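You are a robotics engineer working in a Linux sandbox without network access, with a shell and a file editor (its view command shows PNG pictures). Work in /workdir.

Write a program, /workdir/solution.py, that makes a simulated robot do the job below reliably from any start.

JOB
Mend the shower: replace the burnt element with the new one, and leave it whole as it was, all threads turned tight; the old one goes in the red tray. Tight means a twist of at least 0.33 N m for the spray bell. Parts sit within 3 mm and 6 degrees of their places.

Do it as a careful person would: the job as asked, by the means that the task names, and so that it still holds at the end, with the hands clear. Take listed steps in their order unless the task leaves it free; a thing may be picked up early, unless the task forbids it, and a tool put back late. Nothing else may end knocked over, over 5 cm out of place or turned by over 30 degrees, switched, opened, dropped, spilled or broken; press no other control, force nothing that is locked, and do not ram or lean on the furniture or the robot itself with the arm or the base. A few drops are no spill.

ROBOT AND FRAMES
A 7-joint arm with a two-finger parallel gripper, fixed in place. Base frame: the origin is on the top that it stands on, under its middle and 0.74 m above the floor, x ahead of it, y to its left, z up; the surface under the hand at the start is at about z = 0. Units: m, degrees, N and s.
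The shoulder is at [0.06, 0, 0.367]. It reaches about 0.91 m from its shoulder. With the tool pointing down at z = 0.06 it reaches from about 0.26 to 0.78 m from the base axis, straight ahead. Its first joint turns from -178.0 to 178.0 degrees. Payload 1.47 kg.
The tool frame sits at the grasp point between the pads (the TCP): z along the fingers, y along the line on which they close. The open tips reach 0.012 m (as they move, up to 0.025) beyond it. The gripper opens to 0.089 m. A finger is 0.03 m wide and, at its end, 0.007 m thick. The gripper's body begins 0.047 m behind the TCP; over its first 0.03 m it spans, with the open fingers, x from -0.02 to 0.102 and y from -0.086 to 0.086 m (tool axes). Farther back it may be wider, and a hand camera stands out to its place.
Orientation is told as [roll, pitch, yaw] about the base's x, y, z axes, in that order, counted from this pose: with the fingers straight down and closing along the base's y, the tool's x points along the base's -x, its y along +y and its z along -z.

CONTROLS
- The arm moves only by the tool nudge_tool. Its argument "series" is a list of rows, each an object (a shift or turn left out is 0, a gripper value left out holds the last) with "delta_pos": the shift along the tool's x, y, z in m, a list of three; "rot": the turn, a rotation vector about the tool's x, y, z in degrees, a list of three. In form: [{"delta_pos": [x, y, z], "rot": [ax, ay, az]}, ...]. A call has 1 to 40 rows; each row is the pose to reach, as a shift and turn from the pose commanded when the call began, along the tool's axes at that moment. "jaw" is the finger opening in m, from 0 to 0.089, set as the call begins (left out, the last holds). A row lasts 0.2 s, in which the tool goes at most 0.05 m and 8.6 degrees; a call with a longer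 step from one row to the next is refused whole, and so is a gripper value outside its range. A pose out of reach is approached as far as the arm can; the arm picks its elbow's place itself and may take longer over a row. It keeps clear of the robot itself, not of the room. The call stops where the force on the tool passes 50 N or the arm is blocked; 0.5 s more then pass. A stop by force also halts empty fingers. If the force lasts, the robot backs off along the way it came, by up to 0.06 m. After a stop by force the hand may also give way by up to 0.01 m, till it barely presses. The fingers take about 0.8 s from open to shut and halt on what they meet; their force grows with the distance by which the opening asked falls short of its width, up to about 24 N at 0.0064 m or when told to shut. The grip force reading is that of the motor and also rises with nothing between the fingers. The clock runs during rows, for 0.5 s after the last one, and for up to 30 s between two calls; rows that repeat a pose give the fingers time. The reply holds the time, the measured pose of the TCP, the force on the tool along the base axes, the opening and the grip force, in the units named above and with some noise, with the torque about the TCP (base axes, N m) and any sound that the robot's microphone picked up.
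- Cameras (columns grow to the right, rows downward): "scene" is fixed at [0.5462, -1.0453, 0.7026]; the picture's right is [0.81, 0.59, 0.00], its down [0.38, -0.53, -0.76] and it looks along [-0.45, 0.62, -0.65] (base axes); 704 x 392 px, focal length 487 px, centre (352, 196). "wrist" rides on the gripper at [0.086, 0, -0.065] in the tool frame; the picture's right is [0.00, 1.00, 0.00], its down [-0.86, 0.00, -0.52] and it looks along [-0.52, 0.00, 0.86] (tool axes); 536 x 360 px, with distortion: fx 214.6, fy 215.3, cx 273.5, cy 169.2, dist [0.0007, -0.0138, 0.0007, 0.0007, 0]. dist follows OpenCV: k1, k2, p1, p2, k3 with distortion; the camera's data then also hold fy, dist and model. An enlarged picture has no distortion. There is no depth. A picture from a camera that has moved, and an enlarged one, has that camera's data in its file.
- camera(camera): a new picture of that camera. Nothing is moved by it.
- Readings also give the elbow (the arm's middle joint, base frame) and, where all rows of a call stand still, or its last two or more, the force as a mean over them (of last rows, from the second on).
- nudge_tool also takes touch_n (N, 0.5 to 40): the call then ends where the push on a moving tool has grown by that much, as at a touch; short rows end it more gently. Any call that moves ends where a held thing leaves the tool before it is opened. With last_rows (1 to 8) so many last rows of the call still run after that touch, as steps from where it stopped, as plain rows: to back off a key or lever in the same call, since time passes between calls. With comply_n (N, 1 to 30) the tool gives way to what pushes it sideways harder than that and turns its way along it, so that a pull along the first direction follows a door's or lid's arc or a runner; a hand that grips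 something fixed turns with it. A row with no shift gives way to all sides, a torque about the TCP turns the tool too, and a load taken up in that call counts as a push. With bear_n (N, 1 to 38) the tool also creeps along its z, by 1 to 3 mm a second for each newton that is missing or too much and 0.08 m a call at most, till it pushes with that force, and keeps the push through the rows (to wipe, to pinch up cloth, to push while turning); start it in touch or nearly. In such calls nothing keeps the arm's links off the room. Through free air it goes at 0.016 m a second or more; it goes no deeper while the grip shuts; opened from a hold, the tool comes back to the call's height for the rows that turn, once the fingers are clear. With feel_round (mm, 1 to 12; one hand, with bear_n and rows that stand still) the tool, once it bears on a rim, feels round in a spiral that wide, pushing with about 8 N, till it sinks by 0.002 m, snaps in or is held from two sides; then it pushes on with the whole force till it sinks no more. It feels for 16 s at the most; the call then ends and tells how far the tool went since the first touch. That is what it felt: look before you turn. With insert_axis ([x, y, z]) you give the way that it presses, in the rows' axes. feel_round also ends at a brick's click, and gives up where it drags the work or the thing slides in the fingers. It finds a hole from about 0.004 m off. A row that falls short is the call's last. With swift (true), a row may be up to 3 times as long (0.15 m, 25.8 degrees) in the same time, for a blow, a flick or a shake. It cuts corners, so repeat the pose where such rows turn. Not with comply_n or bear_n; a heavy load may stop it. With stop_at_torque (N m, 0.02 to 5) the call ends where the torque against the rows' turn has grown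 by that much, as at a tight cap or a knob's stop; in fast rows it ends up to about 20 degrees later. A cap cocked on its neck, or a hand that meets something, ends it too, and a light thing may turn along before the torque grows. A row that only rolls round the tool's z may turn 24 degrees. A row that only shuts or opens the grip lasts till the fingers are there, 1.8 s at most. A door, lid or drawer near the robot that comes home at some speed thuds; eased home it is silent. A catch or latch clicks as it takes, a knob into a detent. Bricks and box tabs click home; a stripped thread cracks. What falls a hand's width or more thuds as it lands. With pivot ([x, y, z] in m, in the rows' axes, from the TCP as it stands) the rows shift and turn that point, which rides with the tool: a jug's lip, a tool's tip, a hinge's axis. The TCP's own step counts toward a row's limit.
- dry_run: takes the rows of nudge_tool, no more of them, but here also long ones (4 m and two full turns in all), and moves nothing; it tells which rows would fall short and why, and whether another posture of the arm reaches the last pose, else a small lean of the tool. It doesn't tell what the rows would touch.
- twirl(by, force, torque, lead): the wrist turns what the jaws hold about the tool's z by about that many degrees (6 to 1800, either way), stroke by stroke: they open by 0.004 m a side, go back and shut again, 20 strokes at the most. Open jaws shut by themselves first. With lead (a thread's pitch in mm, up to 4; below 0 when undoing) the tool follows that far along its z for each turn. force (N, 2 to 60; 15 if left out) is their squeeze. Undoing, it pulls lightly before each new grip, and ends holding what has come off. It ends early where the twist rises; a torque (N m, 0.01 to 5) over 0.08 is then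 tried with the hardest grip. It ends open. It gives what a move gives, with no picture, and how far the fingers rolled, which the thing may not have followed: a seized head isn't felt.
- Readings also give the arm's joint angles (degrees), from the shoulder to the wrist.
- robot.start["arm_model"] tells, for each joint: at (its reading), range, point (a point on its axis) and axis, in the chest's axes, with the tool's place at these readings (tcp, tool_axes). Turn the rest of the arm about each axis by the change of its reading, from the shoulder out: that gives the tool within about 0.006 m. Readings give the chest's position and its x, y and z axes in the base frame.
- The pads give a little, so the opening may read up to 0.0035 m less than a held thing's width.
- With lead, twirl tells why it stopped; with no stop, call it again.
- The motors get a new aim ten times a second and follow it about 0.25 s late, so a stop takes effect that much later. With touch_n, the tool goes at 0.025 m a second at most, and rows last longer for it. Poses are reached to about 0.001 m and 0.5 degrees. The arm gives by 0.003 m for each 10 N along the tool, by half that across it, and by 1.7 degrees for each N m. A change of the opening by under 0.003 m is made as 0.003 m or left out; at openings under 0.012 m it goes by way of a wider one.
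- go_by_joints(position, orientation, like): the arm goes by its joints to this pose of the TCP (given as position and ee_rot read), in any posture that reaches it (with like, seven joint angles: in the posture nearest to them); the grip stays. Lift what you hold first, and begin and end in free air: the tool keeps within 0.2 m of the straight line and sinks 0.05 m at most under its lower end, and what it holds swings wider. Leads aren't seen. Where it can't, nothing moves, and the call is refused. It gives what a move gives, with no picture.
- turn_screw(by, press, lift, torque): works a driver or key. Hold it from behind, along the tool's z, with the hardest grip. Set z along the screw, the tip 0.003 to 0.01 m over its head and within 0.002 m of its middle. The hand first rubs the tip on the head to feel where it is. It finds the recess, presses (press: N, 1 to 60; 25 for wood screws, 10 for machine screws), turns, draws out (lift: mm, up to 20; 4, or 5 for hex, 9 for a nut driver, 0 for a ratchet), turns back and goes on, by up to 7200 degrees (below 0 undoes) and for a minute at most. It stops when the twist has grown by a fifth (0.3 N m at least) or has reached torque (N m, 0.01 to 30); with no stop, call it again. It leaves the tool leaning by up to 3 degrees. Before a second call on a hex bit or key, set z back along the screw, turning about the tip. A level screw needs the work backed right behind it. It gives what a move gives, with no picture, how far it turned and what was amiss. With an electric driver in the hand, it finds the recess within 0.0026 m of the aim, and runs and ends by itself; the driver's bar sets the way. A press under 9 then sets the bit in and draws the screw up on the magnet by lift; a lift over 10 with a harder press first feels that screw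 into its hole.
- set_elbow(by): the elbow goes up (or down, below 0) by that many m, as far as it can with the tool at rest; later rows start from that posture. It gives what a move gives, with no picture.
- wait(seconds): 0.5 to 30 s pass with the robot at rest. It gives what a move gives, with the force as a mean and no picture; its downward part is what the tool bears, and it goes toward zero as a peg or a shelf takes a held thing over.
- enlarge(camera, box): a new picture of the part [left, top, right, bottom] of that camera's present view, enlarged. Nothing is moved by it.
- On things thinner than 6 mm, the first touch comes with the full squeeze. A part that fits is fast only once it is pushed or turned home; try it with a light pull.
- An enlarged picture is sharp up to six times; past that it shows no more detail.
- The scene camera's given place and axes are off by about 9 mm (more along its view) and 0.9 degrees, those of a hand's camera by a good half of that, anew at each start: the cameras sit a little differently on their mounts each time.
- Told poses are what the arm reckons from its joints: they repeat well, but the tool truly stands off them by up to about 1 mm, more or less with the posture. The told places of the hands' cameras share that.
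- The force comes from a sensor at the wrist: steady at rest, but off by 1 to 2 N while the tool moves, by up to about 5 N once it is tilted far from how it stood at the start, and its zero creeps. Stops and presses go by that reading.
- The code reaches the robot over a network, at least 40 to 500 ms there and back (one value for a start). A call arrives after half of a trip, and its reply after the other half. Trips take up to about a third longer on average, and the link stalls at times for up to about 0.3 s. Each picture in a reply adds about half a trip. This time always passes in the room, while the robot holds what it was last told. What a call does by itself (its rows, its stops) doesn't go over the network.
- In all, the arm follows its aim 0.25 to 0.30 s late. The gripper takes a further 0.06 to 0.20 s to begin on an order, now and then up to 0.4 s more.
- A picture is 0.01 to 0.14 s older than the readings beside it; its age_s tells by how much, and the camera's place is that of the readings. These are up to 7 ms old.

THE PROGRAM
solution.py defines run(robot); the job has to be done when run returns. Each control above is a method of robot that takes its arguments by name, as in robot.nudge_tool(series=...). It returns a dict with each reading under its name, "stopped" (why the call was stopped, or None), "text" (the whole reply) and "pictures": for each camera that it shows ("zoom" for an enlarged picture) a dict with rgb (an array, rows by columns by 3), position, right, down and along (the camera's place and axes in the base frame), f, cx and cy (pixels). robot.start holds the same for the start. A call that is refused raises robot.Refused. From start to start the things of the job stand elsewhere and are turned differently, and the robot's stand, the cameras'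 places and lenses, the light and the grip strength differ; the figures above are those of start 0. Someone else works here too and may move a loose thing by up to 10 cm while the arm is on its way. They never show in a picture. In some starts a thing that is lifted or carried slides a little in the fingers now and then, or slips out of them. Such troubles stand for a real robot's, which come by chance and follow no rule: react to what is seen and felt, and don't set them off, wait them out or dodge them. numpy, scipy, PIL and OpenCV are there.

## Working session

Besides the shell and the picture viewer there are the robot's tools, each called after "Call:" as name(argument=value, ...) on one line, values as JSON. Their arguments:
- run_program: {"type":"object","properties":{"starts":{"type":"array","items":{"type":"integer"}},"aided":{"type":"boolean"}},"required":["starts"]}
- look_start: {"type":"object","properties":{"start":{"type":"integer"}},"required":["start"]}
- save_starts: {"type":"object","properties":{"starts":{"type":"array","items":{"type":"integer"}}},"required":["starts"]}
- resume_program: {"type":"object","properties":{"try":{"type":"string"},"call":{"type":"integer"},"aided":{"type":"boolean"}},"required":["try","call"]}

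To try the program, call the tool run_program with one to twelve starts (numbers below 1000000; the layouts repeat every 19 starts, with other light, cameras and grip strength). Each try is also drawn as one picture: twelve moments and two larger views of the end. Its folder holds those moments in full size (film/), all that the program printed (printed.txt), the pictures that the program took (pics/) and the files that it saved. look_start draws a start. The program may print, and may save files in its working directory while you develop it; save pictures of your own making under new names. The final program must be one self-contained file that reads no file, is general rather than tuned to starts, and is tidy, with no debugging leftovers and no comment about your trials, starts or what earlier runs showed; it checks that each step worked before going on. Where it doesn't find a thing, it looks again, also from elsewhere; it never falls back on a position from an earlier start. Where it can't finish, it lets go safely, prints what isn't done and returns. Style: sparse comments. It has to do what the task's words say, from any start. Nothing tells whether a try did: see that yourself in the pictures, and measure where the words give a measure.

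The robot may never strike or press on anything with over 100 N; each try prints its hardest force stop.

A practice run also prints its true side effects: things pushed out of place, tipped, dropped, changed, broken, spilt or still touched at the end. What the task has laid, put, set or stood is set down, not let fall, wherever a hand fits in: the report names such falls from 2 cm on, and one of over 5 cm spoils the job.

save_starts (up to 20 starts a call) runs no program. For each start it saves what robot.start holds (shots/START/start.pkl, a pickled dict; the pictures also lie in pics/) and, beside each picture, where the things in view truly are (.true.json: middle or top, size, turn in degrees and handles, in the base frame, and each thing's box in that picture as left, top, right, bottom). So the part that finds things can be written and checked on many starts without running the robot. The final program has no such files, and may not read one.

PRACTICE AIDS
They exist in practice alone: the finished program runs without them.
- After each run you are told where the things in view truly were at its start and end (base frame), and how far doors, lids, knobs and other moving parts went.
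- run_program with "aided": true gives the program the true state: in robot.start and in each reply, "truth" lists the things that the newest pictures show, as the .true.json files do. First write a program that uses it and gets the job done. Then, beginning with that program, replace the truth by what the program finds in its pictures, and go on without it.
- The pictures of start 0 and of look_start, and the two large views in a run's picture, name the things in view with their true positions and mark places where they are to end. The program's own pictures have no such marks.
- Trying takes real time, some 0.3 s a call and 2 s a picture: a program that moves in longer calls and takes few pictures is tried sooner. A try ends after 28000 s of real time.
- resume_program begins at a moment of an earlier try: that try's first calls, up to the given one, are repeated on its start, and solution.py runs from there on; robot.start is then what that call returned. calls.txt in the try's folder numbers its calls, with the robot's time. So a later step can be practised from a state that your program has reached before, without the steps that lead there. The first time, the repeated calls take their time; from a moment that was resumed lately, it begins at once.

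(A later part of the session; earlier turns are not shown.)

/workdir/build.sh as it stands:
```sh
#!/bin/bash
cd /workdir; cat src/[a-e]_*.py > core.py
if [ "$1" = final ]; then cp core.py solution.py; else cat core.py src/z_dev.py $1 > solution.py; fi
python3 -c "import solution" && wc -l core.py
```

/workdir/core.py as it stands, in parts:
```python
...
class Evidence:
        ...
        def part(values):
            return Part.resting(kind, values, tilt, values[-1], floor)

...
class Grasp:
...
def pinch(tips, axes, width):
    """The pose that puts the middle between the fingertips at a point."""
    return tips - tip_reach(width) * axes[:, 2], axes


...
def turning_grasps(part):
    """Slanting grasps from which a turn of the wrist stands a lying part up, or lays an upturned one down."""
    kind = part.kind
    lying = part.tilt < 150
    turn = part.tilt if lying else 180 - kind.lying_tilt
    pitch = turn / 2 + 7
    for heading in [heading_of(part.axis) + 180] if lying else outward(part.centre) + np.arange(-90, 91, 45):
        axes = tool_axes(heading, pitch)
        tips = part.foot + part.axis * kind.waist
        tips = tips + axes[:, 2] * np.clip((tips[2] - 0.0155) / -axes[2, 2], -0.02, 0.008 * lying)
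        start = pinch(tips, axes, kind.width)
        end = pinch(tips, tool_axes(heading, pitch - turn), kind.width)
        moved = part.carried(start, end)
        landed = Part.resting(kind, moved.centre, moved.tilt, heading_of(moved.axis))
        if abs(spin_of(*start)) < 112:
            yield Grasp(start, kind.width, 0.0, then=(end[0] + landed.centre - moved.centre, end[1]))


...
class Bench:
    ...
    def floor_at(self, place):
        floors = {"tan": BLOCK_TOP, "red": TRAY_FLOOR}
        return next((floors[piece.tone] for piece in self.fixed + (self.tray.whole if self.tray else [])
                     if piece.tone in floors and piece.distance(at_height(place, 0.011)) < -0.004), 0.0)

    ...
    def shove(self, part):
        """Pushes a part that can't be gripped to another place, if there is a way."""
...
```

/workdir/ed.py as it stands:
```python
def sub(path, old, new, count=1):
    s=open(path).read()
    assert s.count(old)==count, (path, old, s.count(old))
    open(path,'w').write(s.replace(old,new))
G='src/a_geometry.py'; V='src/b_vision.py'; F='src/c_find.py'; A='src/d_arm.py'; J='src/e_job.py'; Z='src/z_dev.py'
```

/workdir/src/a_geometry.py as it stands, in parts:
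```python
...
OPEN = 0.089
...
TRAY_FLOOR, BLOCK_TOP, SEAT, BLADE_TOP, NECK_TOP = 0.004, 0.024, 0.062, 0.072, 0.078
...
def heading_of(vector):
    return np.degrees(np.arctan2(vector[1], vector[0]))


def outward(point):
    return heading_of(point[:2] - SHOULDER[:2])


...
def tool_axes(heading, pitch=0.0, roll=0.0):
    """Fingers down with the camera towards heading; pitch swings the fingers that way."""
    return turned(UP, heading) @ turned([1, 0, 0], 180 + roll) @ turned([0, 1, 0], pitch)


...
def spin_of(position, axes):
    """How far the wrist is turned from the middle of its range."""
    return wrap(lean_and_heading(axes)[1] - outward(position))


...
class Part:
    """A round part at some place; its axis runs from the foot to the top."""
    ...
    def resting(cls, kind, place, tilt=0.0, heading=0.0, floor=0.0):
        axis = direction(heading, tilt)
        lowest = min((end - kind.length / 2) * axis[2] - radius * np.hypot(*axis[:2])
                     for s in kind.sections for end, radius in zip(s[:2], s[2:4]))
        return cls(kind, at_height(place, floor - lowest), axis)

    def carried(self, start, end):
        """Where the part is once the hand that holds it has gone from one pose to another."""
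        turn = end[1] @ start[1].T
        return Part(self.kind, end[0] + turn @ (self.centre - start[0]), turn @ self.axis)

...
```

```bash
cd /workdir && sed -n 265,400p src/e_job.py
```

```text
    def take(self, part, grasps, least=0.002):
        """Picks a loose part up, after a last look from just before it."""
        for _ in range(3):
            planned = self.choose(part, grasps(part), least)
            if planned is None:
                self.shove(part)
                raise Setback(f"the hand can't get at the {part.kind.name}")
            self.travel(planned.backed(0.05))
            earlier, part = part, self.inspect(part)
            if part is None or abs(part.tilt - earlier.tilt) > 30:
                raise Setback(f"the {earlier.kind.name} is no longer where it was seen")
            if grasp := self.choose(part, filter(planned.near, grasps(part)), least / 2):
                self.close_on(part, grasp)
                self.arm.shift(0.03 * UP, 0.012)
                return grasp
        raise Setback(f"the {part.kind.name} keeps moving")

    def let_go(self, back=0.05):
        arm = self.arm
        if arm.cargo:
            self.parts[arm.cargo.kind] = arm.held()
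        arm.jaw(arm.opening + 0.018)
        arm.shift(-back * arm.aim[1][:, 2], 0.012)

    def set_down(self, pose):
        """Lowers the held part at a pose of the hand till it rests, lets go and sees how it stands."""
        arm, part = self.arm, self.arm.held(pose)
        self.travel((at_height(pose[0], max(arm.aim[0][2], pose[0][2] + 0.025)), pose[1]))
        touched = arm.feel(pose[0] - arm.aim[0] - 0.012 * UP)
        if not touched or arm.position[2] > pose[0][2] + 0.035:
            self.bare &= np.linalg.norm(self.MAP - at_height(part.centre, 0), axis=-1) > 0.03
            raise Setback(f"the place for the {part.kind.name} isn't as it was seen")
        self.let_go()
        return self.inspect(part) or self.find(part.kind)

    def pose_at(self, place, turn=0.0, lean=0.0):
        """The pose of the hand that rests the held part at a place, or None if the wrist can't turn so."""
        axes = turned(direction(outward(place) - 90), lean) @ turned(UP, turn) @ self.arm.aim[1]
        part = self.arm.held((np.zeros(3), axes))
        rested = Part.resting(part.kind, place, part.tilt, heading_of(part.axis), self.floor_at(place))
        pose = rested.centre - part.centre, axes
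        return pose if abs(spin_of(*pose)) < 150 else None

    def park(self):
        """Sets the held part down on a free spot, out of the way of the others and unturned if that can be."""
        kind = self.arm.cargo.kind

        def cost(place):
            crowding = sum(max(0.11 + kind.radius - apart(place, other.centre), 0) for other in self.parts.values())
            return apart(place, self.shower) + 3 * crowding

        for turn, place in itertools.product((0, 60, -60, 120, -120), self.spots(kind.radius, cost)[:60]):
            pose = self.pose_at(place, turn)
            if pose and clearance(pose, OPEN, self.known()) > 0.015:
                return self.set_down(pose)
        raise Setback(f"there is no room for the {kind.name}")

    def lay_out(self):
        """Lays the held part where there is room to stand it up."""
        start = self.arm.held()

        def cost(place):
            return apart(place, start.centre) + apart(place, self.shower) + 2 * abs(apart(place, SHOULDER) - 0.5)

        for place, spin in itertools.product(self.spots(start.kind.radius, cost)[:120], (90, -90, 105, -105, 60, -60)):
            pose = self.pose_at(place, outward(place) + spin + 180 - heading_of(start.axis))
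            if pose and clearance(pose, OPEN, self.known()) > 0.01:
                part = self.arm.held(pose)
                if self.choose(part, turning_grasps(part), 0.025):
                    return self.set_down(pose)
        raise Setback(f"there is no room to turn the {start.kind.name}")

    def upright(self, kind, grasps):
        """Finds a loose part and, if need be, brings it to stand where one of the grasps is possible."""
        for _ in range(6):
            part = self.find(kind)
            if part.tilt < 30:
                with contextlib.suppress(Unseen):
                    if self.choose(part, grasps(part), 0.003):
                        return part
                self.take(part, loose_grasps)
                self.park()
            elif self.choose(part, turning_grasps(part), 0.015):
                landing = self.take(part, turning_grasps, 0.01).then
                self.arm.shift(0.02 * UP)
                self.arm.move((landing[0] + 0.04 * UP, landing[1]))
                self.set_down(landing)
            else:
                self.take(part, loose_grasps)
                self.lay_out()
        raise Setback(f"the {kind.name} won't stand")

    def holds_fast(self):
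        """Whether the part in the fingers resists a light pull."""
        arm = self.arm
        before = min(arm.force[2], 0)
        arm.shift(0.004 * UP, rest=2)
        fast = arm.force[2] < before - 4
        if fast:
            arm.shift(-0.004 * UP)
        return fast

    def free_hand(self):
        """After a setback: puts down what is held, and backs away."""
        arm = self.arm
        arm.raise_elbow()
        if arm.cargo and not self.holds_fast():
            try:
                arm.shift(0.03 * UP, 0.012)
                self.park()
            except Slipped:
                raise
            except Setback:
                if arm.cargo:
                    arm.feel(-arm.position[2] * UP)
        if arm.cargo:
            self.let_go()
        else:
            arm.move((arm.aim[0] - 0.04 * arm.aim[1][:, 2], arm.aim[1]))

    def setback_in(self, action):
        """Runs an action; returns what went wrong, or None."""
        try:
            action()
        except Slipped as slip:
            self.parts[slip.part.kind] = slip.part
            return slip
        except (Setback, ValueError, self.arm.robot.Refused) as setback:
            return setback
        return None

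    def attempt(self, step):
        """Runs a step till it works, coming at things from other sides; returns the last setback if it doesn't."""
        for side in (0, 0, 70, -70, 0, 120, -120, 0, 70, -70):
            self.side = side
```

```bash
cd /workdir && cat src/a_geometry.py; cat t_up.py; cat hook_tray.py; cat hook_drop.py
```

```text
"""Mend the shower: bell and cover off, burnt element into the tray, new element in, close up."""
import contextlib
import functools
import itertools
from dataclasses import dataclass

import cv2
import numpy as np
from scipy.optimize import least_squares
from scipy.spatial.transform import Rotation

UP = np.array([0.0, 0.0, 1.0])
SHOULDER = np.array([0.06, 0.0, 0.367])
UPPER_ARM, FOREARM, HAND_LENGTH, WRIST_REACH = 0.298, 0.351, 0.247, 0.635
OPEN = 0.089
SLIDE = 0.012       # room left under a carried part, in case it slides in the fingers

TRAY_FLOOR, BLOCK_TOP, SEAT, BLADE_TOP, NECK_TOP = 0.004, 0.024, 0.062, 0.072, 0.078
LEAD = 0.003        # of the bell's thread, a turn
STROKE = 280.0      # degrees that the wrist turns the bell in one grip
TWIST_WANTED, TWIST_ENOUGH = 0.46, 0.38


class Setback(Exception):
    """A step didn't work out; it can be tried again after a new look."""


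class Unseen(Setback):
    """A picture doesn't show what is looked for."""


class Slipped(Setback):
    def __init__(self, part):
        super().__init__(f"the {part.kind.name} slipped out of the fingers")
        self.part = part


# ---------------------------------------------------------------- geometry

def wrap(angle, period=360.0):
    return (angle + period / 2) % period - period / 2


def turned(axis, angle):
    return Rotation.from_rotvec(np.multiply(axis, angle), degrees=True).as_matrix()


def direction(heading, tilt=90.0):
    h, t = np.radians([heading, tilt])
    return np.array([np.cos(h) * np.sin(t), np.sin(h) * np.sin(t), np.cos(t)])


def heading_of(vector):
    return np.degrees(np.arctan2(vector[1], vector[0]))


def outward(point):
    return heading_of(point[:2] - SHOULDER[:2])


def at_height(point, z):
    return np.array([point[0], point[1], z])


def apart(a, b):
    return np.hypot(a[0] - b[0], a[1] - b[1])


def tool_axes(heading, pitch=0.0, roll=0.0):
    """Fingers down with the camera towards heading; pitch swings the fingers that way."""
    return turned(UP, heading) @ turned([1, 0, 0], 180 + roll) @ turned([0, 1, 0], pitch)


def lean_and_heading(axes):
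    """Splits the tool's axes into a lean (a rotation vector) and the heading it has when upright."""
    pivot = np.cross(-UP, axes[:, 2])
    size = np.linalg.norm(pivot)
    lean = pivot / max(size, 1e-9) * np.degrees(np.arctan2(size, -axes[2, 2]))
    return lean, heading_of(turned(lean, -1) @ axes[:, 0])


def spin_of(position, axes):
    """How far the wrist is turned from the middle of its range."""
    return wrap(lean_and_heading(axes)[1] - outward(position))


def angle_between(a, b):
    return np.degrees(np.arccos(np.clip((np.trace(a.T @ b) - 1) / 2, -1, 1)))


class Box:
    SIGNS = np.array(list(itertools.product((-1, 1), repeat=3)))

    def __init__(self, origin, axes, spans, tone=None):
        spans = np.array(spans, float)
        self.centre = origin + axes @ spans.mean(1)
        self.axes, self.half, self.tone = axes, np.abs(spans[:, 1] - spans[:, 0]) / 2, tone

    def outline(self):
        if self.half.max() > 0.1:
            return self.skin(0.03)
        return self.centre + (self.SIGNS * self.half) @ self.axes.T

    def skin(self, spacing):
        ticks = [np.linspace(-1, 1, int(np.ceil(2 * h / spacing)) + 1) for h in self.half]
        grid = np.stack(np.meshgrid(*ticks), -1).reshape(-1, 3)
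        return self.centre + (grid[np.abs(grid).max(1) == 1] * self.half) @ self.axes.T

    def distance(self, points):
        excess = np.abs((points - self.centre) @ self.axes) - self.half
        return np.linalg.norm(np.maximum(excess, 0), axis=-1) + np.minimum(excess.max(-1), 0)


class Cone:
    CIRCLE = np.array([direction(h)[:2] for h in range(0, 360, 10)])

    def __init__(self, origin, axis, low, high, low_radius, high_radius, tone=None):
        self.origin, self.axis, self.tone = origin, axis, tone
        self.ends, self.radii = (low, high), (low_radius, high_radius)

    def outline(self):
        x, y, z = self.axis
        h = np.arctan2(y, x)
        ring = self.CIRCLE @ [[-np.sin(h), np.cos(h), 0],
                              [np.cos(h) * z, np.sin(h) * z, -np.hypot(x, y)]]
        return np.vstack([self.origin + self.axis * end + radius * ring
                          for end, radius in zip(self.ends, self.radii)])

    def distance(self, points):
        offset = points - self.origin
        along = offset @ self.axis
        side = np.sqrt(np.maximum((offset ** 2).sum(-1) - along ** 2, 0))
        side -= np.interp(along, self.ends, self.radii)
        end = np.maximum(self.ends[0] - along, along - self.ends[1])
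        return np.hypot(np.maximum(side, 0), np.maximum(end, 0)) + np.minimum(np.maximum(side, end), 0)


@dataclass(frozen=True)
class Kind:
    """A round part. Sections run from the foot up: (low, high, radius, radius, tone)."""
    name: str
    tone: str
    sections: tuple
    lying_tilt: float
    width: float        # where it is gripped from above
    grip_depth: float   # of the fingertips below its top
    waist: float        # height at which it is gripped to be turned over
    holds: tuple        # (height, width) of the grips across it as it lies, the best first

    @property
    def length(self):
        return self.sections[-1][1]

    @property
    def radius(self):
        return self.sections[0][2]


def element_kind(name, body, coil):
    sections = ((0, 0.0135, 0.016, 0.016, body), (0.0135, 0.0445, 0.012, 0.012, coil),
                (0.0445, 0.048, 0.012, 0.011, body))
    holds = ((0.033, 0.0245), (0.039, 0.0245), (0.006, 0.032), (0.046, 0.0245), (0, 0.032), (-0.006, 0.032))
    return Kind(name, body, sections, 95.5, 0.0245, 0.024, 0.026, holds)


NEW = element_kind("new element", "white", "metal")
BURNT = element_kind("burnt element", "charred", "charred")
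COVER = Kind("cover", "black", ((0, 0.054, 0.0225, 0.0225, "black"), (0.054, 0.056, 0.0225, 0.021, "black")),
             90.0, 0.0455, 0.025, 0.028,
             ((0.028, 0.0455), (0.012, 0.0455), (0.044, 0.0455), (0, 0.0455), (0.056, 0.0455)))
BELL = Kind("spray bell", "white",
            ((0, 0.018, 0.0505, 0.0505, "white"), (0.018, 0.066, 0.049, 0.027, "white"),
             (0.066, 0.084, 0.0263, 0.0263, "blue"), (0.084, 0.086, 0.025, 0.025, "white")),
            109.0, 0.0525, 0.016, 0.08, ((0.085, 0.0525), (0.089, 0.0525), (0.07, 0.063), (0.058, 0.076)))


class Part:
    """A round part at some place; its axis runs from the foot to the top."""

    def __init__(self, kind, centre, axis=UP):
        self.kind, self.centre, self.axis = kind, np.array(centre, float), axis
        self.foot = self.centre - axis * kind.length / 2
        self.top = self.centre + axis * kind.length / 2
        self.tilt = np.degrees(np.arccos(np.clip(axis[2], -1, 1)))
        self.pieces = [Cone(self.foot, axis, *section) for section in kind.sections]

    @classmethod
    def resting(cls, kind, place, tilt=0.0, heading=0.0, floor=0.0):
        axis = direction(heading, tilt)
        lowest = min((end - kind.length / 2) * axis[2] - radius * np.hypot(*axis[:2])
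                     for s in kind.sections for end, radius in zip(s[:2], s[2:4]))
        return cls(kind, at_height(place, floor - lowest), axis)

    def carried(self, start, end):
        """Where the part is once the hand that holds it has gone from one pose to another."""
        turn = end[1] @ start[1].T
        return Part(self.kind, end[0] + turn @ (self.centre - start[0]), turn @ self.axis)

    def flipped(self):
        return Part(self.kind, self.centre, -self.axis)

    def seen_from(self, view):
        return self.pieces if (view.position - self.centre) @ self.axis > 0 else self.pieces[::-1]


class Tray:
    def __init__(self, x, y, heading):
        self.centre, self.axes = np.array([x, y, 0.0]), turned(UP, heading)
        self.whole = [Box(self.centre, self.axes, [(-0.059, 0.059), (-0.049, 0.049), (0, 0.022)], "red")]

    def pieces(self):
        floor = [(-0.056, 0.056), (-0.046, 0.046), (0, TRAY_FLOOR)]
        walls = [[(side * 0.054, side * 0.059), (-0.049, 0.049), (0, 0.022)] for side in (-1, 1)]
        walls += [[(-0.059, 0.059), (side * 0.044, side * 0.049), (0, 0.022)] for side in (-1, 1)]
        return [Box(self.centre, self.axes, spans, "red") for spans in (floor, *walls)]


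def block_pieces(centre, heading):
    """The block under the shower, with its lugs, the wires and the pipe."""
    axes = turned(UP, heading)
    return [Box(centre, axes, [(-0.093, 0.093), (-0.012, 0.012), (0, 0.005)]),
            Box(centre, axes, [(-0.07, 0.07), (-0.06, 0.06), (0, BLOCK_TOP)], "tan"),
            Box(centre, axes, [(0.012, 0.044), (0.04, 0.07), (0, 0.038)]),
            Box(centre + 0.089 * axes[:, 1], axes @ turned([1, 0, 0], 128), [(0.02, 0.053), (0, 0.036), (0, 0.003)]),
            Cone(centre + 0.045 * UP, axes[:, 1], 0.04, 0.094, 0.011, 0.011, "white")]


def body_pieces(centre):
    return [Cone(centre, UP, BLOCK_TOP, SEAT, 0.051, 0.051, "white"),
            Cone(centre, UP, SEAT, NECK_TOP, 0.042, 0.042)]


def leaflet_pieces(x, y, heading):
    """The leaflet's leaning face and the foot behind it; heading runs along its lower edge."""
    axes = turned(UP, heading)
    edge = np.array([x, y, 0.0])
    return [Box(edge, axes, [(-0.21, 0.21), (0.02, 0.19), (0, 0.02)]),
            Box(edge, axes @ turned([1, 0, 0], 61), [(-0.21, 0.21), (0, 0.304), (-0.003, 0)], "paper")]


STAND = [Cone(np.zeros(3), UP, 0, 0.11, 0.22, 0.22), Cone(np.zeros(3), UP, 0.11, 0.45, 0.14, 0.14)]


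def tip_reach(opening):
    """How far the fingertips stand beyond the TCP."""
    return np.sqrt(0.055 ** 2 - (opening / 2 - 0.009) ** 2) - 0.0299


def finger_pieces(position, axes, opening):
    tip, inner = tip_reach(opening), opening / 2
    steps = ((0, 0.02, 0.007), (0.02, 0.045, 0.015), (0.045, 0.08, 0.042))
    return [Box(position, axes, [(-0.015, 0.015), (side * inner, side * (inner + thick)), (tip - back, tip - front)])
            for side in (-1, 1) for front, back, thick in steps]


def palm_piece(position, axes):
    return Box(position, axes, [(-0.0375, 0.0375), (-0.052, 0.052), (-0.15, -0.055)])


from t_reach import *
L=layouts(); b=bench(L[3]); b.fixed=b.fixed[:1]; b.tray=None
for kind in (NEW,COVER,BELL):
  for tilt in (180,kind.lying_tilt):
    for r in (0.42,0.5,0.58,0.64):
        p=at_height(SHOULDER+r*direction(-110),0); out=[]
        for spin in ((0,) if tilt==180 else (90,105,60)):
            part=Part.resting(kind,p,tilt,outward(p)+spin+180)
            for g in turning_grasps(part):
                obs=b.known()
                poses=[g.pose,g.backed(.025),g.backed(.05)]+path(*[(q+0.05*UP,a) for q,a in (g.pose,g.then)],turn=25)+[g.then]
                out.append('%d:%s own%.0f'%(spin_of(*g.pose),''.join('+' if clearance(q,g.opening,obs)>0.025 else ('r' if not in_reach(*q) else 't' if clearance(q,g.opening,obs)==-1 else 'o') for q in poses),clearance(g.pose,g.width+.005,part.pieces)*1e4))
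        print(kind.name,int(tilt),r,*out)

_DONE = []
_set_down = Repair.set_down
def _sd(s, pose):
    arm = s.arm; kind = arm.cargo.kind
    if kind is NEW and not _DONE and arm.held().tilt > 30:
        _DONE.append(1)
        rng = np.random.default_rng(int(abs(s.shower[0]) * 1e6))
        for lean in (0, 15, 30):
            for turn in (0, 60, -60, 120, -120, 180):
                pose = s.pose_at(s.tray.centre + 0.028 * s.tray.axes[:, 0] * rng.choice([-1, 1]), turn, lean)
                if pose and in_reach(pose[0] + 0.05 * UP, pose[1]): break
            else: continue
            break
        s.travel((pose[0] + 0.04 * UP, pose[1])); part = arm.held()
        _say('HOOK drops into the tray'); arm.jaw(0.06); arm.shift(np.zeros(3), rest=3)
        raise Slipped(part)
    return _set_down(s, pose)
Repair.set_down = _sd

_POS = {0:[0.0235,-0.4135],1:[0.3734,-0.3779],2:[0.0737,-0.353],3:[0.4164,-0.2833],4:[0.3765,-0.2686],5:[0.1825,-0.3644],6:[0.2224,-0.3196],7:[0.0351,-0.4403],8:[0.4531,-0.1191],9:[0.428,-0.1759],10:[0.2344,0.4462],11:[0.0135,-0.4619],12:[0.2975,-0.2969],13:[0.0668,-0.4137],14:[0.0415,-0.4085],15:[0.2946,-0.3376],16:[0.2803,-0.3807],17:[-0.0804,-0.3679],18:[0.0616,-0.5064]}
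# layout: (method, when, kind, pitch, shift in tool axes)
_FAULT = {0:('carry_over','after',NEW,35,(0,0,0)), 1:('carry_over','after',NEW,0,(0,0.010,0.01)),
          2:('carry_over','after',NEW,0,(0.012,0,0.01)), 3:('take_off','after',BURNT,0,(0,0,0.005)),
          4:('carry_over','after',COVER,0,(0.016,0,0.01)), 5:('set_down','at',BELL,-75,(0,0,-0.035)),
          6:('carry_over','after',NEW,0,(0,0,0.01)), 7:('carry_over','after',BELL,0,(0,0.03,0.0)),
          13:('set_down','at',COVER,-65,(0,0,0)), 9:('set_down','at',BURNT,0,(-0.05,0,-0.01)),
          11:('take_off','after',BURNT,0,(0,0.035,0.0)), 16:('take_off','after',COVER,0,(0,0.03,0))}
_DONE = []
def _drop(s, pitch, shift):
    arm = s.arm; part = arm.held(); pose = arm.aim
    arm.move((pose[0] + pose[1] @ np.array(shift, float), pose[1] @ turned([0, 1, 0], pitch)))
    _say('HOOK drops', part.kind.name, pitch, shift)
    arm.jaw(0.085); arm.shift(np.zeros(3), rest=3)
    arm.move((pose[0] + 0.05 * UP, pose[1])); arm.jaw(0)
    raise Slipped(part)
def _hook(name):
    f = getattr(Repair, name)
    def g(s, *a, **k):
        p = s.arm.robot.start['position']
        n = min(_POS, key=lambda i: apart(_POS[i], p))
        m, when, kind, pitch, shift = _FAULT.get(n, (None,) * 5)
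        def due(): return m == name and not _DONE and s.arm.cargo and s.arm.cargo.kind is kind
        if due() and when == 'at':
            _DONE.append(1); s.travel((a[0][0] + 0.02 * UP, a[0][1])); _drop(s, pitch, shift)
        r = f(s, *a, **k)
        if due() and when == 'after':
            _DONE.append(1); _drop(s, pitch, shift)
        return r
    setattr(Repair, name, g)
for _n in ('carry_over', 'take_off', 'set_down'): _hook(_n)
```

```bash
cd /workdir && cat src/d_arm.py; cat src/z_dev.py; cat t_reach.py
```

```text
# ---------------------------------------------------------------- the arm

EYE = np.array([0.086, 0.0, -0.065])
EYE_AXES = np.array([[0, 1, 0], [-1, 0, 0], [0, 0, 1.0]]) @ turned([0, 1, 0], 31.15)
ORIGIN = np.zeros(3), np.eye(3)
DOWN = np.diag([-1.0, 1.0, -1.0])


@functools.cache
def hand_points(opening):
    """Points on the hand in the tool frame, and the margin that each is to keep."""
    fingers = np.vstack([piece.skin(0.008) for piece in finger_pieces(*ORIGIN, opening)])
    body = np.vstack([piece.skin(0.018) for piece in (
        palm_piece(*ORIGIN),
        Box(*ORIGIN, [(0.04, 0.103), (-0.025, 0.025), (-0.1, -0.05)]),
        Box(*ORIGIN, [(-0.04, 0.04), (-0.04, 0.04), (-0.27, -0.15)]))])
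    return np.vstack([fingers, body]), np.r_[np.zeros(len(fingers)), np.full(len(body), 0.005)]


def wrist_place(position, axes, towards=SHOULDER):
    flange = position - HAND_LENGTH * axes[:, 2]
    inward = towards - flange
    inward -= axes[:, 2] * (inward @ axes[:, 2])
    return flange + 0.076 * inward / np.linalg.norm(inward)


def elbow_place(wrist):
    """The highest place that the elbow can take."""
    span = np.linalg.norm(wrist - SHOULDER)
    ahead = (wrist - SHOULDER) / span
    above = UP - ahead * ahead[2]
    along = min((span ** 2 + UPPER_ARM ** 2 - FOREARM ** 2) / (2 * span), UPPER_ARM)
    return SHOULDER + ahead * along + above / np.linalg.norm(above) * np.sqrt(UPPER_ARM ** 2 - along ** 2)


def in_reach(position, axes):
    """Whether the arm takes the pose without being overstretched or cramped."""
    span = np.linalg.norm(wrist_place(position, axes) - SHOULDER)
    room = apart(position - HAND_LENGTH * axes[:, 2], SHOULDER) - 0.16 * np.hypot(*axes[:2, 2])
    return 0.22 < span < WRIST_REACH and min(room, apart(position, SHOULDER)) > 0.24


def drawn_in(position, axes):
    """The pose itself, or the nearest one that doesn't overstretch the arm."""
    stretch = wrist_place(position, axes) - SHOULDER
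    return position - stretch * max(1 - (WRIST_REACH - 0.001) / np.linalg.norm(stretch), 0), axes


def forearm(position, axes):
    """Points from the wrist joint to the elbow."""
    wrist = wrist_place(position, axes, elbow_place(wrist_place(position, axes)))
    return np.linspace(wrist, elbow_place(wrist), 8)


def distance_to(pieces, points):
    return np.min([piece.distance(points) for piece in pieces], 0)


def least_gap(pose, opening, obstacles, part=None):
    """The gap between the obstacles and the arm with the part that it holds; -1 if the hand is on the table."""
    points, margins = hand_points(round(opening, 3))
    points = pose[0] + points @ pose[1].T
    if points[:, 2].min() < 0.002:
        return -1.0
    cargo = [piece.outline()[::2] - SLIDE * UP for piece in part.pieces] if part else []
    gaps = distance_to(obstacles + STAND, np.vstack([points, *cargo]))
    gaps[:len(margins)] -= margins
    return float(min(gaps.min(), distance_to(obstacles, forearm(*pose)).min() - 0.065))


def clearance(pose, opening, obstacles):
    return least_gap(pose, opening, obstacles) if in_reach(*pose) else -1.0


def path(start, end, step=0.035, turn=8.0, spin=None):
    """Poses along a line, as straight as the reach allows, on which the wrist stays within its range."""
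    (lean0, heading0), (lean1, _) = lean_and_heading(start[1]), lean_and_heading(end[1])
    spin0 = spin_of(*start) if spin is None else spin
    swing = wrap(outward(end[0]) - outward(start[0])) + spin_of(*end) - spin0
    way, tilt = end[0] - start[0], lean1 - lean0
    count = int(max(np.linalg.norm(way) / step, np.hypot(swing, np.linalg.norm(tilt)) / turn)) + 1
    return [drawn_in(start[0] + way * t, turned(lean0 + tilt * t, 1) @ tool_axes(heading0 + swing * t))
            for t in np.arange(1, count + 1) / count]


class Arm:
    """The robot's moves. The aim is the pose last commanded; the cargo is the held part in the tool frame."""

    def __init__(self, robot):
        self.robot = robot
        self.cargo = None
        self.fix = np.zeros(6)
        self.table = None
        self.clicked = False
        self.lens = robot.start["pictures"]["wrist"]
        self.read(robot.start)
        self.aim = self.pose

    def read(self, reply):
        self.position = np.array(reply["position"], float)
        self.axes = Rotation.from_euler("xyz", reply["ee_rot"], degrees=True).as_matrix() @ DOWN
        self.force = np.array(reply.get("mean force", reply["wrist_force"]), float)
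        self.twist = reply["torque"][2]
        self.opening = reply["opening"]
        self.joints, self.elbow = reply["joint angles"], reply["elbow"]
        self.stopped = reply["stopped"]
        self.text = reply["text"]
        self.clicked |= "snap" in self.text

    def call(self, control, **arguments):
        try:
            self.read(control(**arguments))
        except self.robot.Refused as refusal:
            raise Setback(f"a move was refused: {refusal}") from None

    @property
    def pose(self):
        return self.position, self.axes

    @property
    def heading(self):
        return lean_and_heading(self.aim[1])[1]

    @property
    def spin(self):
        return wrap(spin_of(*self.aim) + self.joints[6]) - self.joints[6]

    def held(self, pose=None):
        return self.cargo and self.cargo.carried(ORIGIN, pose or self.pose)

    def hold(self, part):
        self.cargo = part.carried(self.pose, ORIGIN)

    def nudge(self, steps, rest=1, **options):
        """Runs (shift, turn) rows; raises if the arm is stopped unasked or loses what it holds."""
        rows = [{"delta_pos": list(map(float, shift)), "rot": list(map(float, turn))} for shift, turn in steps]
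        self.call(self.robot.nudge_tool, series=rows + rows[-1:] * rest, **options)
        (start, axes), (shift, turn) = self.aim, steps[-1]
        way, short = axes @ shift, "out of reach" in self.text
        if "on the row's line" in self.text:
            self.aim = start + way * ((self.position - start) @ way) / (way @ way), axes
        elif self.stopped or short:
            self.aim = self.pose
        else:
            self.aim = start + way, axes @ turned(turn, 1)
        if self.cargo and (self.opening < 0.012 or "left the tool" in self.text):
            part, self.cargo = self.held(), None
            raise Slipped(part)
        if short or self.stopped and not options:
            raise Setback(f"the arm didn't get where it was sent: {self.stopped or 'out of reach'}")

    def follow(self, poses):
        for first in range(0, len(poses), 30):
            start, axes = self.aim
            self.nudge([((position - start) @ axes, Rotation.from_matrix(axes.T @ turn).as_rotvec(degrees=True))
                        for position, turn in poses[first:first + 30]])

    def move(self, pose):
        self.follow(path(self.aim, pose, spin=self.spin))

    def rise_to(self, z):
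        if self.aim[0][2] < z:
            self.move((at_height(self.aim[0], z), self.aim[1]))

    def shift(self, vector, step=0.02, rest=1, **options):
        count = min(int(np.linalg.norm(vector) / step) + 1, 40 - rest)
        self.nudge([(vector @ self.aim[1] * i / count, np.zeros(3)) for i in range(1, count + 1)], rest, **options)

    def feel(self, vector, force=3.0):
        """Goes on by the vector till something is touched; tells whether it was."""
        self.shift(vector, 0.003, rest=0, touch_n=force)
        return bool(self.stopped)

    def roll(self, angle, per_row=20.0, lead=0.0, **options):
        """Turns clockwise as seen from above, sinking by the lead with each turn."""
        count = int(abs(angle) / per_row) + 1
        self.nudge([(UP * lead * a / 360, UP * a) for a in np.arange(1, count + 1) * angle / count], **options)

    def unwind(self):
        """Brings an arm that has flipped over back to its usual posture, high above everything."""
        if self.joints[5] > -30 and abs(self.joints[2]) < 95:
            return
        with contextlib.suppress(Setback):
            self.rise_to(0.36)
        if self.position[2] > 0.25:
            heading = outward(self.position)
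            place = at_height(SHOULDER + 0.45 * direction(heading), 0.42)
            angles = Rotation.from_matrix(tool_axes(heading) @ DOWN).as_euler("xyz", degrees=True)
            self.call(self.robot.go_by_joints, position=place.tolist(), orientation=angles.tolist(),
                      like=[heading, 0, 0, 110, 0, 70, 0])
            self.aim = self.pose

    def raise_elbow(self):
        """The elbow drifts sideways with the hand's turns; this keeps it over the things on the table."""
        sag = forearm(*self.aim)[-1, 2] - self.elbow[2]
        if sag > (0.015 if self.aim[1][2, 2] < -0.98 else 0.08):
            self.call(self.robot.set_elbow, by=float(sag))

    def jaw(self, opening):
        self.cargo = None
        if abs(opening - self.opening) > 0.002:
            self.shift(np.zeros(3), rest=0, jaw=float(np.clip(opening, 0, OPEN)))

    def grip(self, part, width):
        self.jaw(0)
        if abs(self.opening - width) > 0.004:
            self.jaw(max(width, self.opening) + 0.02)
            raise Setback(f"the fingers didn't close on the {part.kind.name}")
        across = self.axes[:, 1]
        self.hold(Part(part.kind, part.centre - across * ((part.centre - self.position) @ across), part.axis))

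    def view(self, picture):
        axes = np.array([picture[name] for name in ("right", "down", "along")], float)
        hand = finger_pieces(*self.pose, self.opening) + [palm_piece(*self.pose)]
        return View(picture, self.position + EYE @ EYE_AXES.T @ axes, axes, hand).corrected(self.fix)

    def look(self, point=None, size=None):
        """The wrist camera's whole view, or the part round a point that is size metres high."""
        whole = np.array(self.lens["rgb"].shape[1::-1])
        low, high = np.zeros(2), whole
        if point is not None:
            eye = View(self.lens, self.position + self.axes @ EYE, EYE_AXES @ self.axes.T).corrected(self.fix)
            half = np.minimum(size / 2 * eye.scale(point) * whole / whole[1], whole / 2)
            middle = np.clip(eye.project(point), half, whole - half)
            low, high = middle - half, middle + half
        reply = self.robot.enlarge(camera="wrist", box=[int(round(x)) for x in (*low, *high)])
        view = self.view(reply["pictures"]["zoom"])
        return view if self.table is None else view.judge(self.table)


def scene_view(picture):
    view = View(picture, picture["position"], [picture[name] for name in ("right", "down", "along")])
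    return view.judge(view.table_colour(view.within_reach()))




# ================================================================ DEV
import pickle as _pickle, traceback as _tb, time as _time
np.set_printoptions(precision=4, suppress=True, linewidth=200)
_LOG = []; _PICS = []; _ST = {'n': 0, 't': 0}
def _log(*a): _LOG.append(' '.join(str(x) for x in a))
def _say(*a): _log('##', *a); print(f"[{_ST['t']:.0f}s c{_ST['n']}]", *a)
class _Robot:
    def __init__(s, r): s.r = r; s.start = r.start; s.Refused = r.Refused; s.truth = {}
    def __getattr__(s, name):
        def call(**k):
            _ST['n'] += 1
            r = getattr(s.r, name)(**k)
            for t in r.get('truth', []) or []: s.truth[t['name']] = t
            if 'position' in r and name not in ('enlarge', 'camera'):
                _ST['t'] = r['time']
                skip = ('joints allow', 'stopped', 'elbow', 'chest', 'time', 'position', 'ee_rot', 'wrist_force', 'torque', 'opening', 'gripper_force', 'joint angles', 'mean force')
                ex = [x for x in r['text'].split('\n') if not x.startswith(skip)]
                o = {a: b for a, b in k.items() if a != 'series'}
                _log(_ST['n'], r['time'], name[:3], len(k.get('series', [])), o or '', r['position'], r['ee_rot'], 'F', r.get('mean force', r['wrist_force']), 'T', r['torque'][2], 'o', r['opening'], 'q', [int(x) for x in r['joint angles']], (r['stopped'] or '').replace('stopped in row','S').replace('the force on the tool changed by as much as was asked','touch').replace('; the commanded pose is now the measured one','')[:90], *ex)
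            else: _log(_ST['n'], name, k)
            return r
        return call
def _short(x):
    if isinstance(x, Part): return f"<{x.kind.name} {np.round(x.centre*1000,1)} t{x.tilt:.0f} h{heading_of(x.axis):.0f}>"
    if isinstance(x, Kind): return x.name
    if isinstance(x, Tray): return f"<tray {np.round(x.centre*1000)}>"
    if isinstance(x, Grasp): return f"<grasp w{x.width} o{x.opening:.3f} c{x.cost:.2f} spin{spin_of(*x.pose):.0f} lean{np.linalg.norm(lean_and_heading(x.pose[1])[0]):.0f}>"
    if isinstance(x, (float, np.floating)): return f"{x:.4f}"
    if isinstance(x, np.ndarray) and x.size <= 6: return str(x)
    if isinstance(x, (tuple, list)) and len(x) < 5: return '(' + ','.join(_short(y) for y in x) + ')'
    if isinstance(x, (int, bool, str, type(None), np.bool_)): return str(x)
    return '.'
def _trace(owner, name, loud=False):
    f = owner[name] if isinstance(owner, dict) else getattr(owner, name, None)
    if f is None: return
    def g(*a, **k):
        if not isinstance(owner, dict): _log('>>', name, *[_short(x) for x in a[1:]])
        try: r = f(*a, **k)
        except Setback as e:
            if not getattr(e, 'told', 0): e.told = 1; _say('SETBACK in', name, e, _short(e.part) if hasattr(e, 'part') else '')
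            raise
        except Exception as e:
            if not getattr(e, 'told', 0): e.told = 1; _say('ERROR in', name, repr(e), _tb.format_exc()[-400:])
            raise
        if r is not None: _log('<<', name, _short(r))
        return r
    if isinstance(owner, dict): owner[name] = g
    else: setattr(owner, name, g)
for _n in ('fit_part', 'blade_heading', 'tab_heading', 'calibrate', 'spot_tray', 'spot_showers', 'fit_slide'):
    if _n in globals(): _trace(globals(), _n)
for _c in (Bench, Repair):
    for _n, _f in list(vars(_c).items()):
        if callable(_f) and _n not in ('__init__', 'known', 'evidence', 'note_bare_table', 'spots', 'choose', 'pose_at', 'floor_at', 'on_shower', 'clear_height', 'note_moved_parts', 'travel', 'attempt', 'setback_in', 'seated', 'over_shower', 'lookouts', 'shower_guesses', 'standing_grasps', 'leave_top', 'note'): _trace(_c, _n)
_look = Arm.look
def _look2(s, *a, **k):
    v = _look(s, *a, **k)
    _PICS.append(dict(n=_ST['n'], told=v.told, focal=v.focal, middle=v.middle, fix=s.fix.copy(), table=s.table, pose=s.pose, opening=s.opening, cargo=s.cargo and (s.cargo.kind.name, s.cargo.centre, s.cargo.axis), truth=dict(s.robot.truth), args=a))
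    return v
Arm.look = _look2
_nudge = Arm.nudge
def _nudge2(s, *a, **k):
    _nudge(s, *a, **k)
    if np.linalg.norm(s.force) < 3: _log('~ aim %.1f %.1f' % (np.linalg.norm(s.position - s.aim[0]) * 1000, angle_between(s.axes, s.aim[1])))
Arm.nudge = _nudge2
_run = run
def run(robot):
    try: _run(_Robot(robot))
    except Exception as e:
        _say('ENDED', repr(e))
        if not isinstance(e, Setback): print(_tb.format_exc()[-700:])
    open('log.txt', 'w').write('\n'.join(_LOG)); _pickle.dump(_PICS, open('pics.pkl', 'wb'))
import importlib,sys,pickle,glob,time,types,json
import numpy as np
C=importlib.import_module(sys.argv[1] if len(sys.argv)>1 and __name__=='__main__' else 'core')
globals().update({k:v for k,v in vars(C).items() if not k.startswith('__')})
def layouts():
    L={}
    for f in sorted(glob.glob('runs/02[78]*/pics.pkl')):
        n=int(f.split('start')[1].split('/')[0])%19
        T=pickle.load(open(f,'rb'))[-1]['truth']
        s={t['name']:t for t in json.load(open(f'shots/{n}/pics/000_scene.true.json'))['things']}
        L[n]=dict(shower=at_height(s['spray bell']['centre'],0),yaw=s['spray bell']['yaw'],leaf=T['shower leaflet'],tray=s['scrap tray'],new=s['new element'])
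    return L
def bench(l):
    b=Bench.__new__(Bench); b.arm=types.SimpleNamespace(spin=0); b.side=0; b.parts={}
    b.shower=l['shower']; e=np.array(l['leaf']['centre'])-0.0737*direction(l['leaf']['yaw']+90)
    b.fixed=body_pieces(b.shower)+block_pieces(b.shower,l['yaw'])+leaflet_pieces(e[0],e[1],l['leaf']['yaw'])
    b.tray=Tray(*l['tray']['top'][:2],l['tray']['yaw'])
    return b
def solid(l,b):
    ax=turned(UP,l['yaw']); c=l['shower']
    return body_pieces(c)+[Box(c,ax,[(-0.07,0.07),(-0.06,0.06),(0,BLOCK_TOP)]),Box(c,ax,[(-0.093,0.093),(-0.012,0.012),(0,0.003)]),Cone(c+0.045*UP,ax[:,1],0.04,0.094,0.011,0.011)]+b.fixed[-2:]+b.tray.pieces+STAND
def pts(part): return np.vstack([Cone(part.foot,part.axis,h,h,r,r).outline()[:36] for s in part.kind.sections for h,r in zip(np.linspace(s[0],s[1],4),np.linspace(s[2],s[3],4))])
def samples(kind,N,seed=0,mode='near',tilt=None):
    rng=np.random.default_rng(seed); L=layouts(); out=[]
    while len(out)<N:
        n=int(rng.choice(list(L))); l=L[n]; b=bench(l)
        c=l['shower'] if mode=='near' else at_height(l['new']['centre'],0)
        p=c+(0.2 if mode=='near' else 0.1)*np.sqrt(rng.uniform())*direction(rng.uniform(0,360))
        t=kind.lying_tilt if tilt is None else tilt; h=rng.uniform(0,360)
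        part=Part.resting(kind,p,t,h)
        if distance_to(solid(l,b),pts(part)).min()>0.0005: out.append((n,p,t,h))
    return L,out
def solve(b,part):
    return b.choose(part,loose_grasps(part),0.002)
if __name__=='__main__':
    for kind,mode,N,tilt in ((NEW,'near',150,None),(NEW,'start',150,None),(COVER,'near',80,None),(BELL,'near',80,None)):
        L,S=samples(kind,N,0,mode,tilt); bad=[]; t0=time.time()
        for n,p,t,h in S:
            b=bench(L[n]); part=Part.resting(kind,p,t,h)
            if not solve(b,part):
                loc=(p-b.shower)@turned(UP,L[n]['yaw'])
                bad.append(f"L{n}({loc[0]*1e3:.0f},{loc[1]*1e3:.0f},h{wrap(h-L[n]['yaw']):.0f},leaf{b.fixed[-1].distance(part.centre)*1e3:.0f})")
        print(kind.name,mode,len(bad),'/',N,'%.0fs'%(time.time()-t0),' '.join(bad),flush=True)
```

```bash
cd /workdir && cat > /tmp/e1.py <<'EOF'
from ed import *
sub(J, '''    lying = part.tilt < 150
    turn = part.tilt if lying else 180 - kind.lying_tilt
    pitch = turn / 2 + 7
    for heading in [heading_of(part.axis) + 180] if lying else outward(part.centre) + np.arange(-90, 91, 45):
        axes = tool_axes(heading, pitch)
        tips = part.foot + part.axis * kind.waist
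        tips = tips + axes[:, 2] * np.clip((tips[2] - 0.0155) / -axes[2, 2], -0.02, 0.008 * lying)
        start = pinch(tips, axes, kind.width)
        end = pinch(tips, tool_axes(heading, pitch - turn), kind.width)
        moved = part.carried(start, end)
        landed = Part.resting(kind, moved.centre, moved.tilt, heading_of(moved.axis))
        if abs(spin_of(*start)) < 112:
            yield Grasp(start, kind.width, 0.0, then=(end[0] + landed.centre - moved.centre, end[1]))
''', '''    if part.tilt < 150:
        turn, headings = part.tilt, [heading_of(part.axis) + 180]
        height, width, depth = kind.waist, kind.width, 0.008
    else:
        turn, headings = 180 - kind.lying_tilt, outward(part.centre) + np.array([-105, -90, -60, 0, 60, 90, 105])
        height, width, depth = kind.sections[0][1] / 2, 2 * kind.radius, 0.003
    pitch = turn / 2 + 7
    for heading in headings if width < OPEN else ():
        axes = tool_axes(heading, pitch)
        tips = part.foot + part.axis * height
        tips = tips + axes[:, 2] * np.clip((tips[2] - 0.0155) / -axes[2, 2], -0.02, depth)
        start = pinch(tips, axes, width)
        end = pinch(tips, tool_axes(heading, pitch - turn), width)
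        moved = part.carried(start, end)
        landed = Part.resting(kind, moved.centre, moved.tilt, heading_of(moved.axis))
        if abs(spin_of(*start)) < 112:
            yield Grasp(start, width, 0.0, then=(end[0] + landed.centre - moved.centre, end[1]))
''')
sub(J, '''            if planned is None:
                self.shove(part)
''', '''            if planned is None:
                if self.floor_at(part.centre) != TRAY_FLOOR:
                    self.shove(part)
''')
EOF
python3 /tmp/e1.py && ./build.sh hook_tray.py && python3 t_up.py | cut -c1-220
```

```text
1583 core.py
new element 180 0.42 -107:++++++++ own26 -92:++++++++ own26 -61:++++++++ own26 0:rrrr++++ own-10000 61:++++++++ own26 92:++++++++ own26 107:++++++++ own26
new element 180 0.5 -106:++++++++ own26 -91:++++++++ own26 -61:++++++++ own26 0:rrr+++++ own-10000 61:++++++++ own26 91:++++++++ own26 106:++++++++ own26
new element 180 0.58 -106:++++++++ own26 -91:++++++++ own26 -61:++++++++ own26 0:+rr++++r own26 61:++++++++ own26 91:++++++++ own26 106:++++++++ own26
new element 180 0.64 -106:rrr+++++ own-10000 -91:++++++++ own26 -61:+++++++r own26 0:+++++++r own26 61:+++++++r own26 91:++++++++ own26 106:rrr+++++ own-10000
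new element 95 0.42 93:++++++++ own30 108:++++++++ own30 62:rrr+++++ own-10000
new element 95 0.5 92:++++++++ own30 107:++++++++ own30 62:++++++++ own30
new element 95 0.58 92:++++++++ own30 107:+rr+++++ own30 62:++++++++ own30
new element 95 0.64 92:++r+++++ own30 107:rrr+++++ own-10000 61:+++++++r own30
cover 180 0.42 -107:++++++++ own25 -92:++++++++ own25 -61:rrr+++++ own-10000 0:rrrr++++ own-10000 61:rrr+++++ own-10000 92:++++++++ own25 107:++++++++ own25
cover 180 0.5 -106:++++++++ own25 -91:++++++++ own25 -61:++++++++ own25 0:rrr+++++ own-10000 61:++++++++ own25 91:++++++++ own25 106:++++++++ own25
cover 180 0.58 -106:++++++++ own25 -91:++++++++ own25 -61:++++++++ own25 0:+rr++++r own25 61:++++++++ own25 91:++++++++ own25 106:++++++++ own25
cover 180 0.64 -106:rrr+++++ own-10000 -91:++++++++ own25 -61:+++++++r own25 0:+++++++r own25 61:+++++++r own25 91:++++++++ own25 106:rrr+++++ own-10000
cover 90 0.42 91:++++++++ own25 106:++++++++ own25 61:rrr+++++ own-10000
cover 90 0.5 91:++++++++ own25 106:++++++++ own25 61:++++++++ own25
cover 90 0.58 91:++++++++ own25 106:++++++++ own25 61:++++++++ own25
cover 90 0.64 91:++++++++ own25 106:rrr+++++ own-10000 60:+++++++r own25
spray bell 180 0.42
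spray bell 180 0.5
spray bell 180 0.58
spray bell 180 0.64
spray bell 109 0.42 96:+++++++++ own10 111:+++++++++ own10 65:rrr++++++ own-10000
spray bell 109 0.5 95:+++++++++ own10 110:+++++++++ own10 64:+++++++++ own10
spray bell 109 0.58 94:+++++++++ own10 109:rrr++++++ own-10000 64:+++++++++ own10
spray bell 109 0.64 94:rrr++++++ own-10000 109:rrr++++++ own-10000 63:++++++++r own10
```

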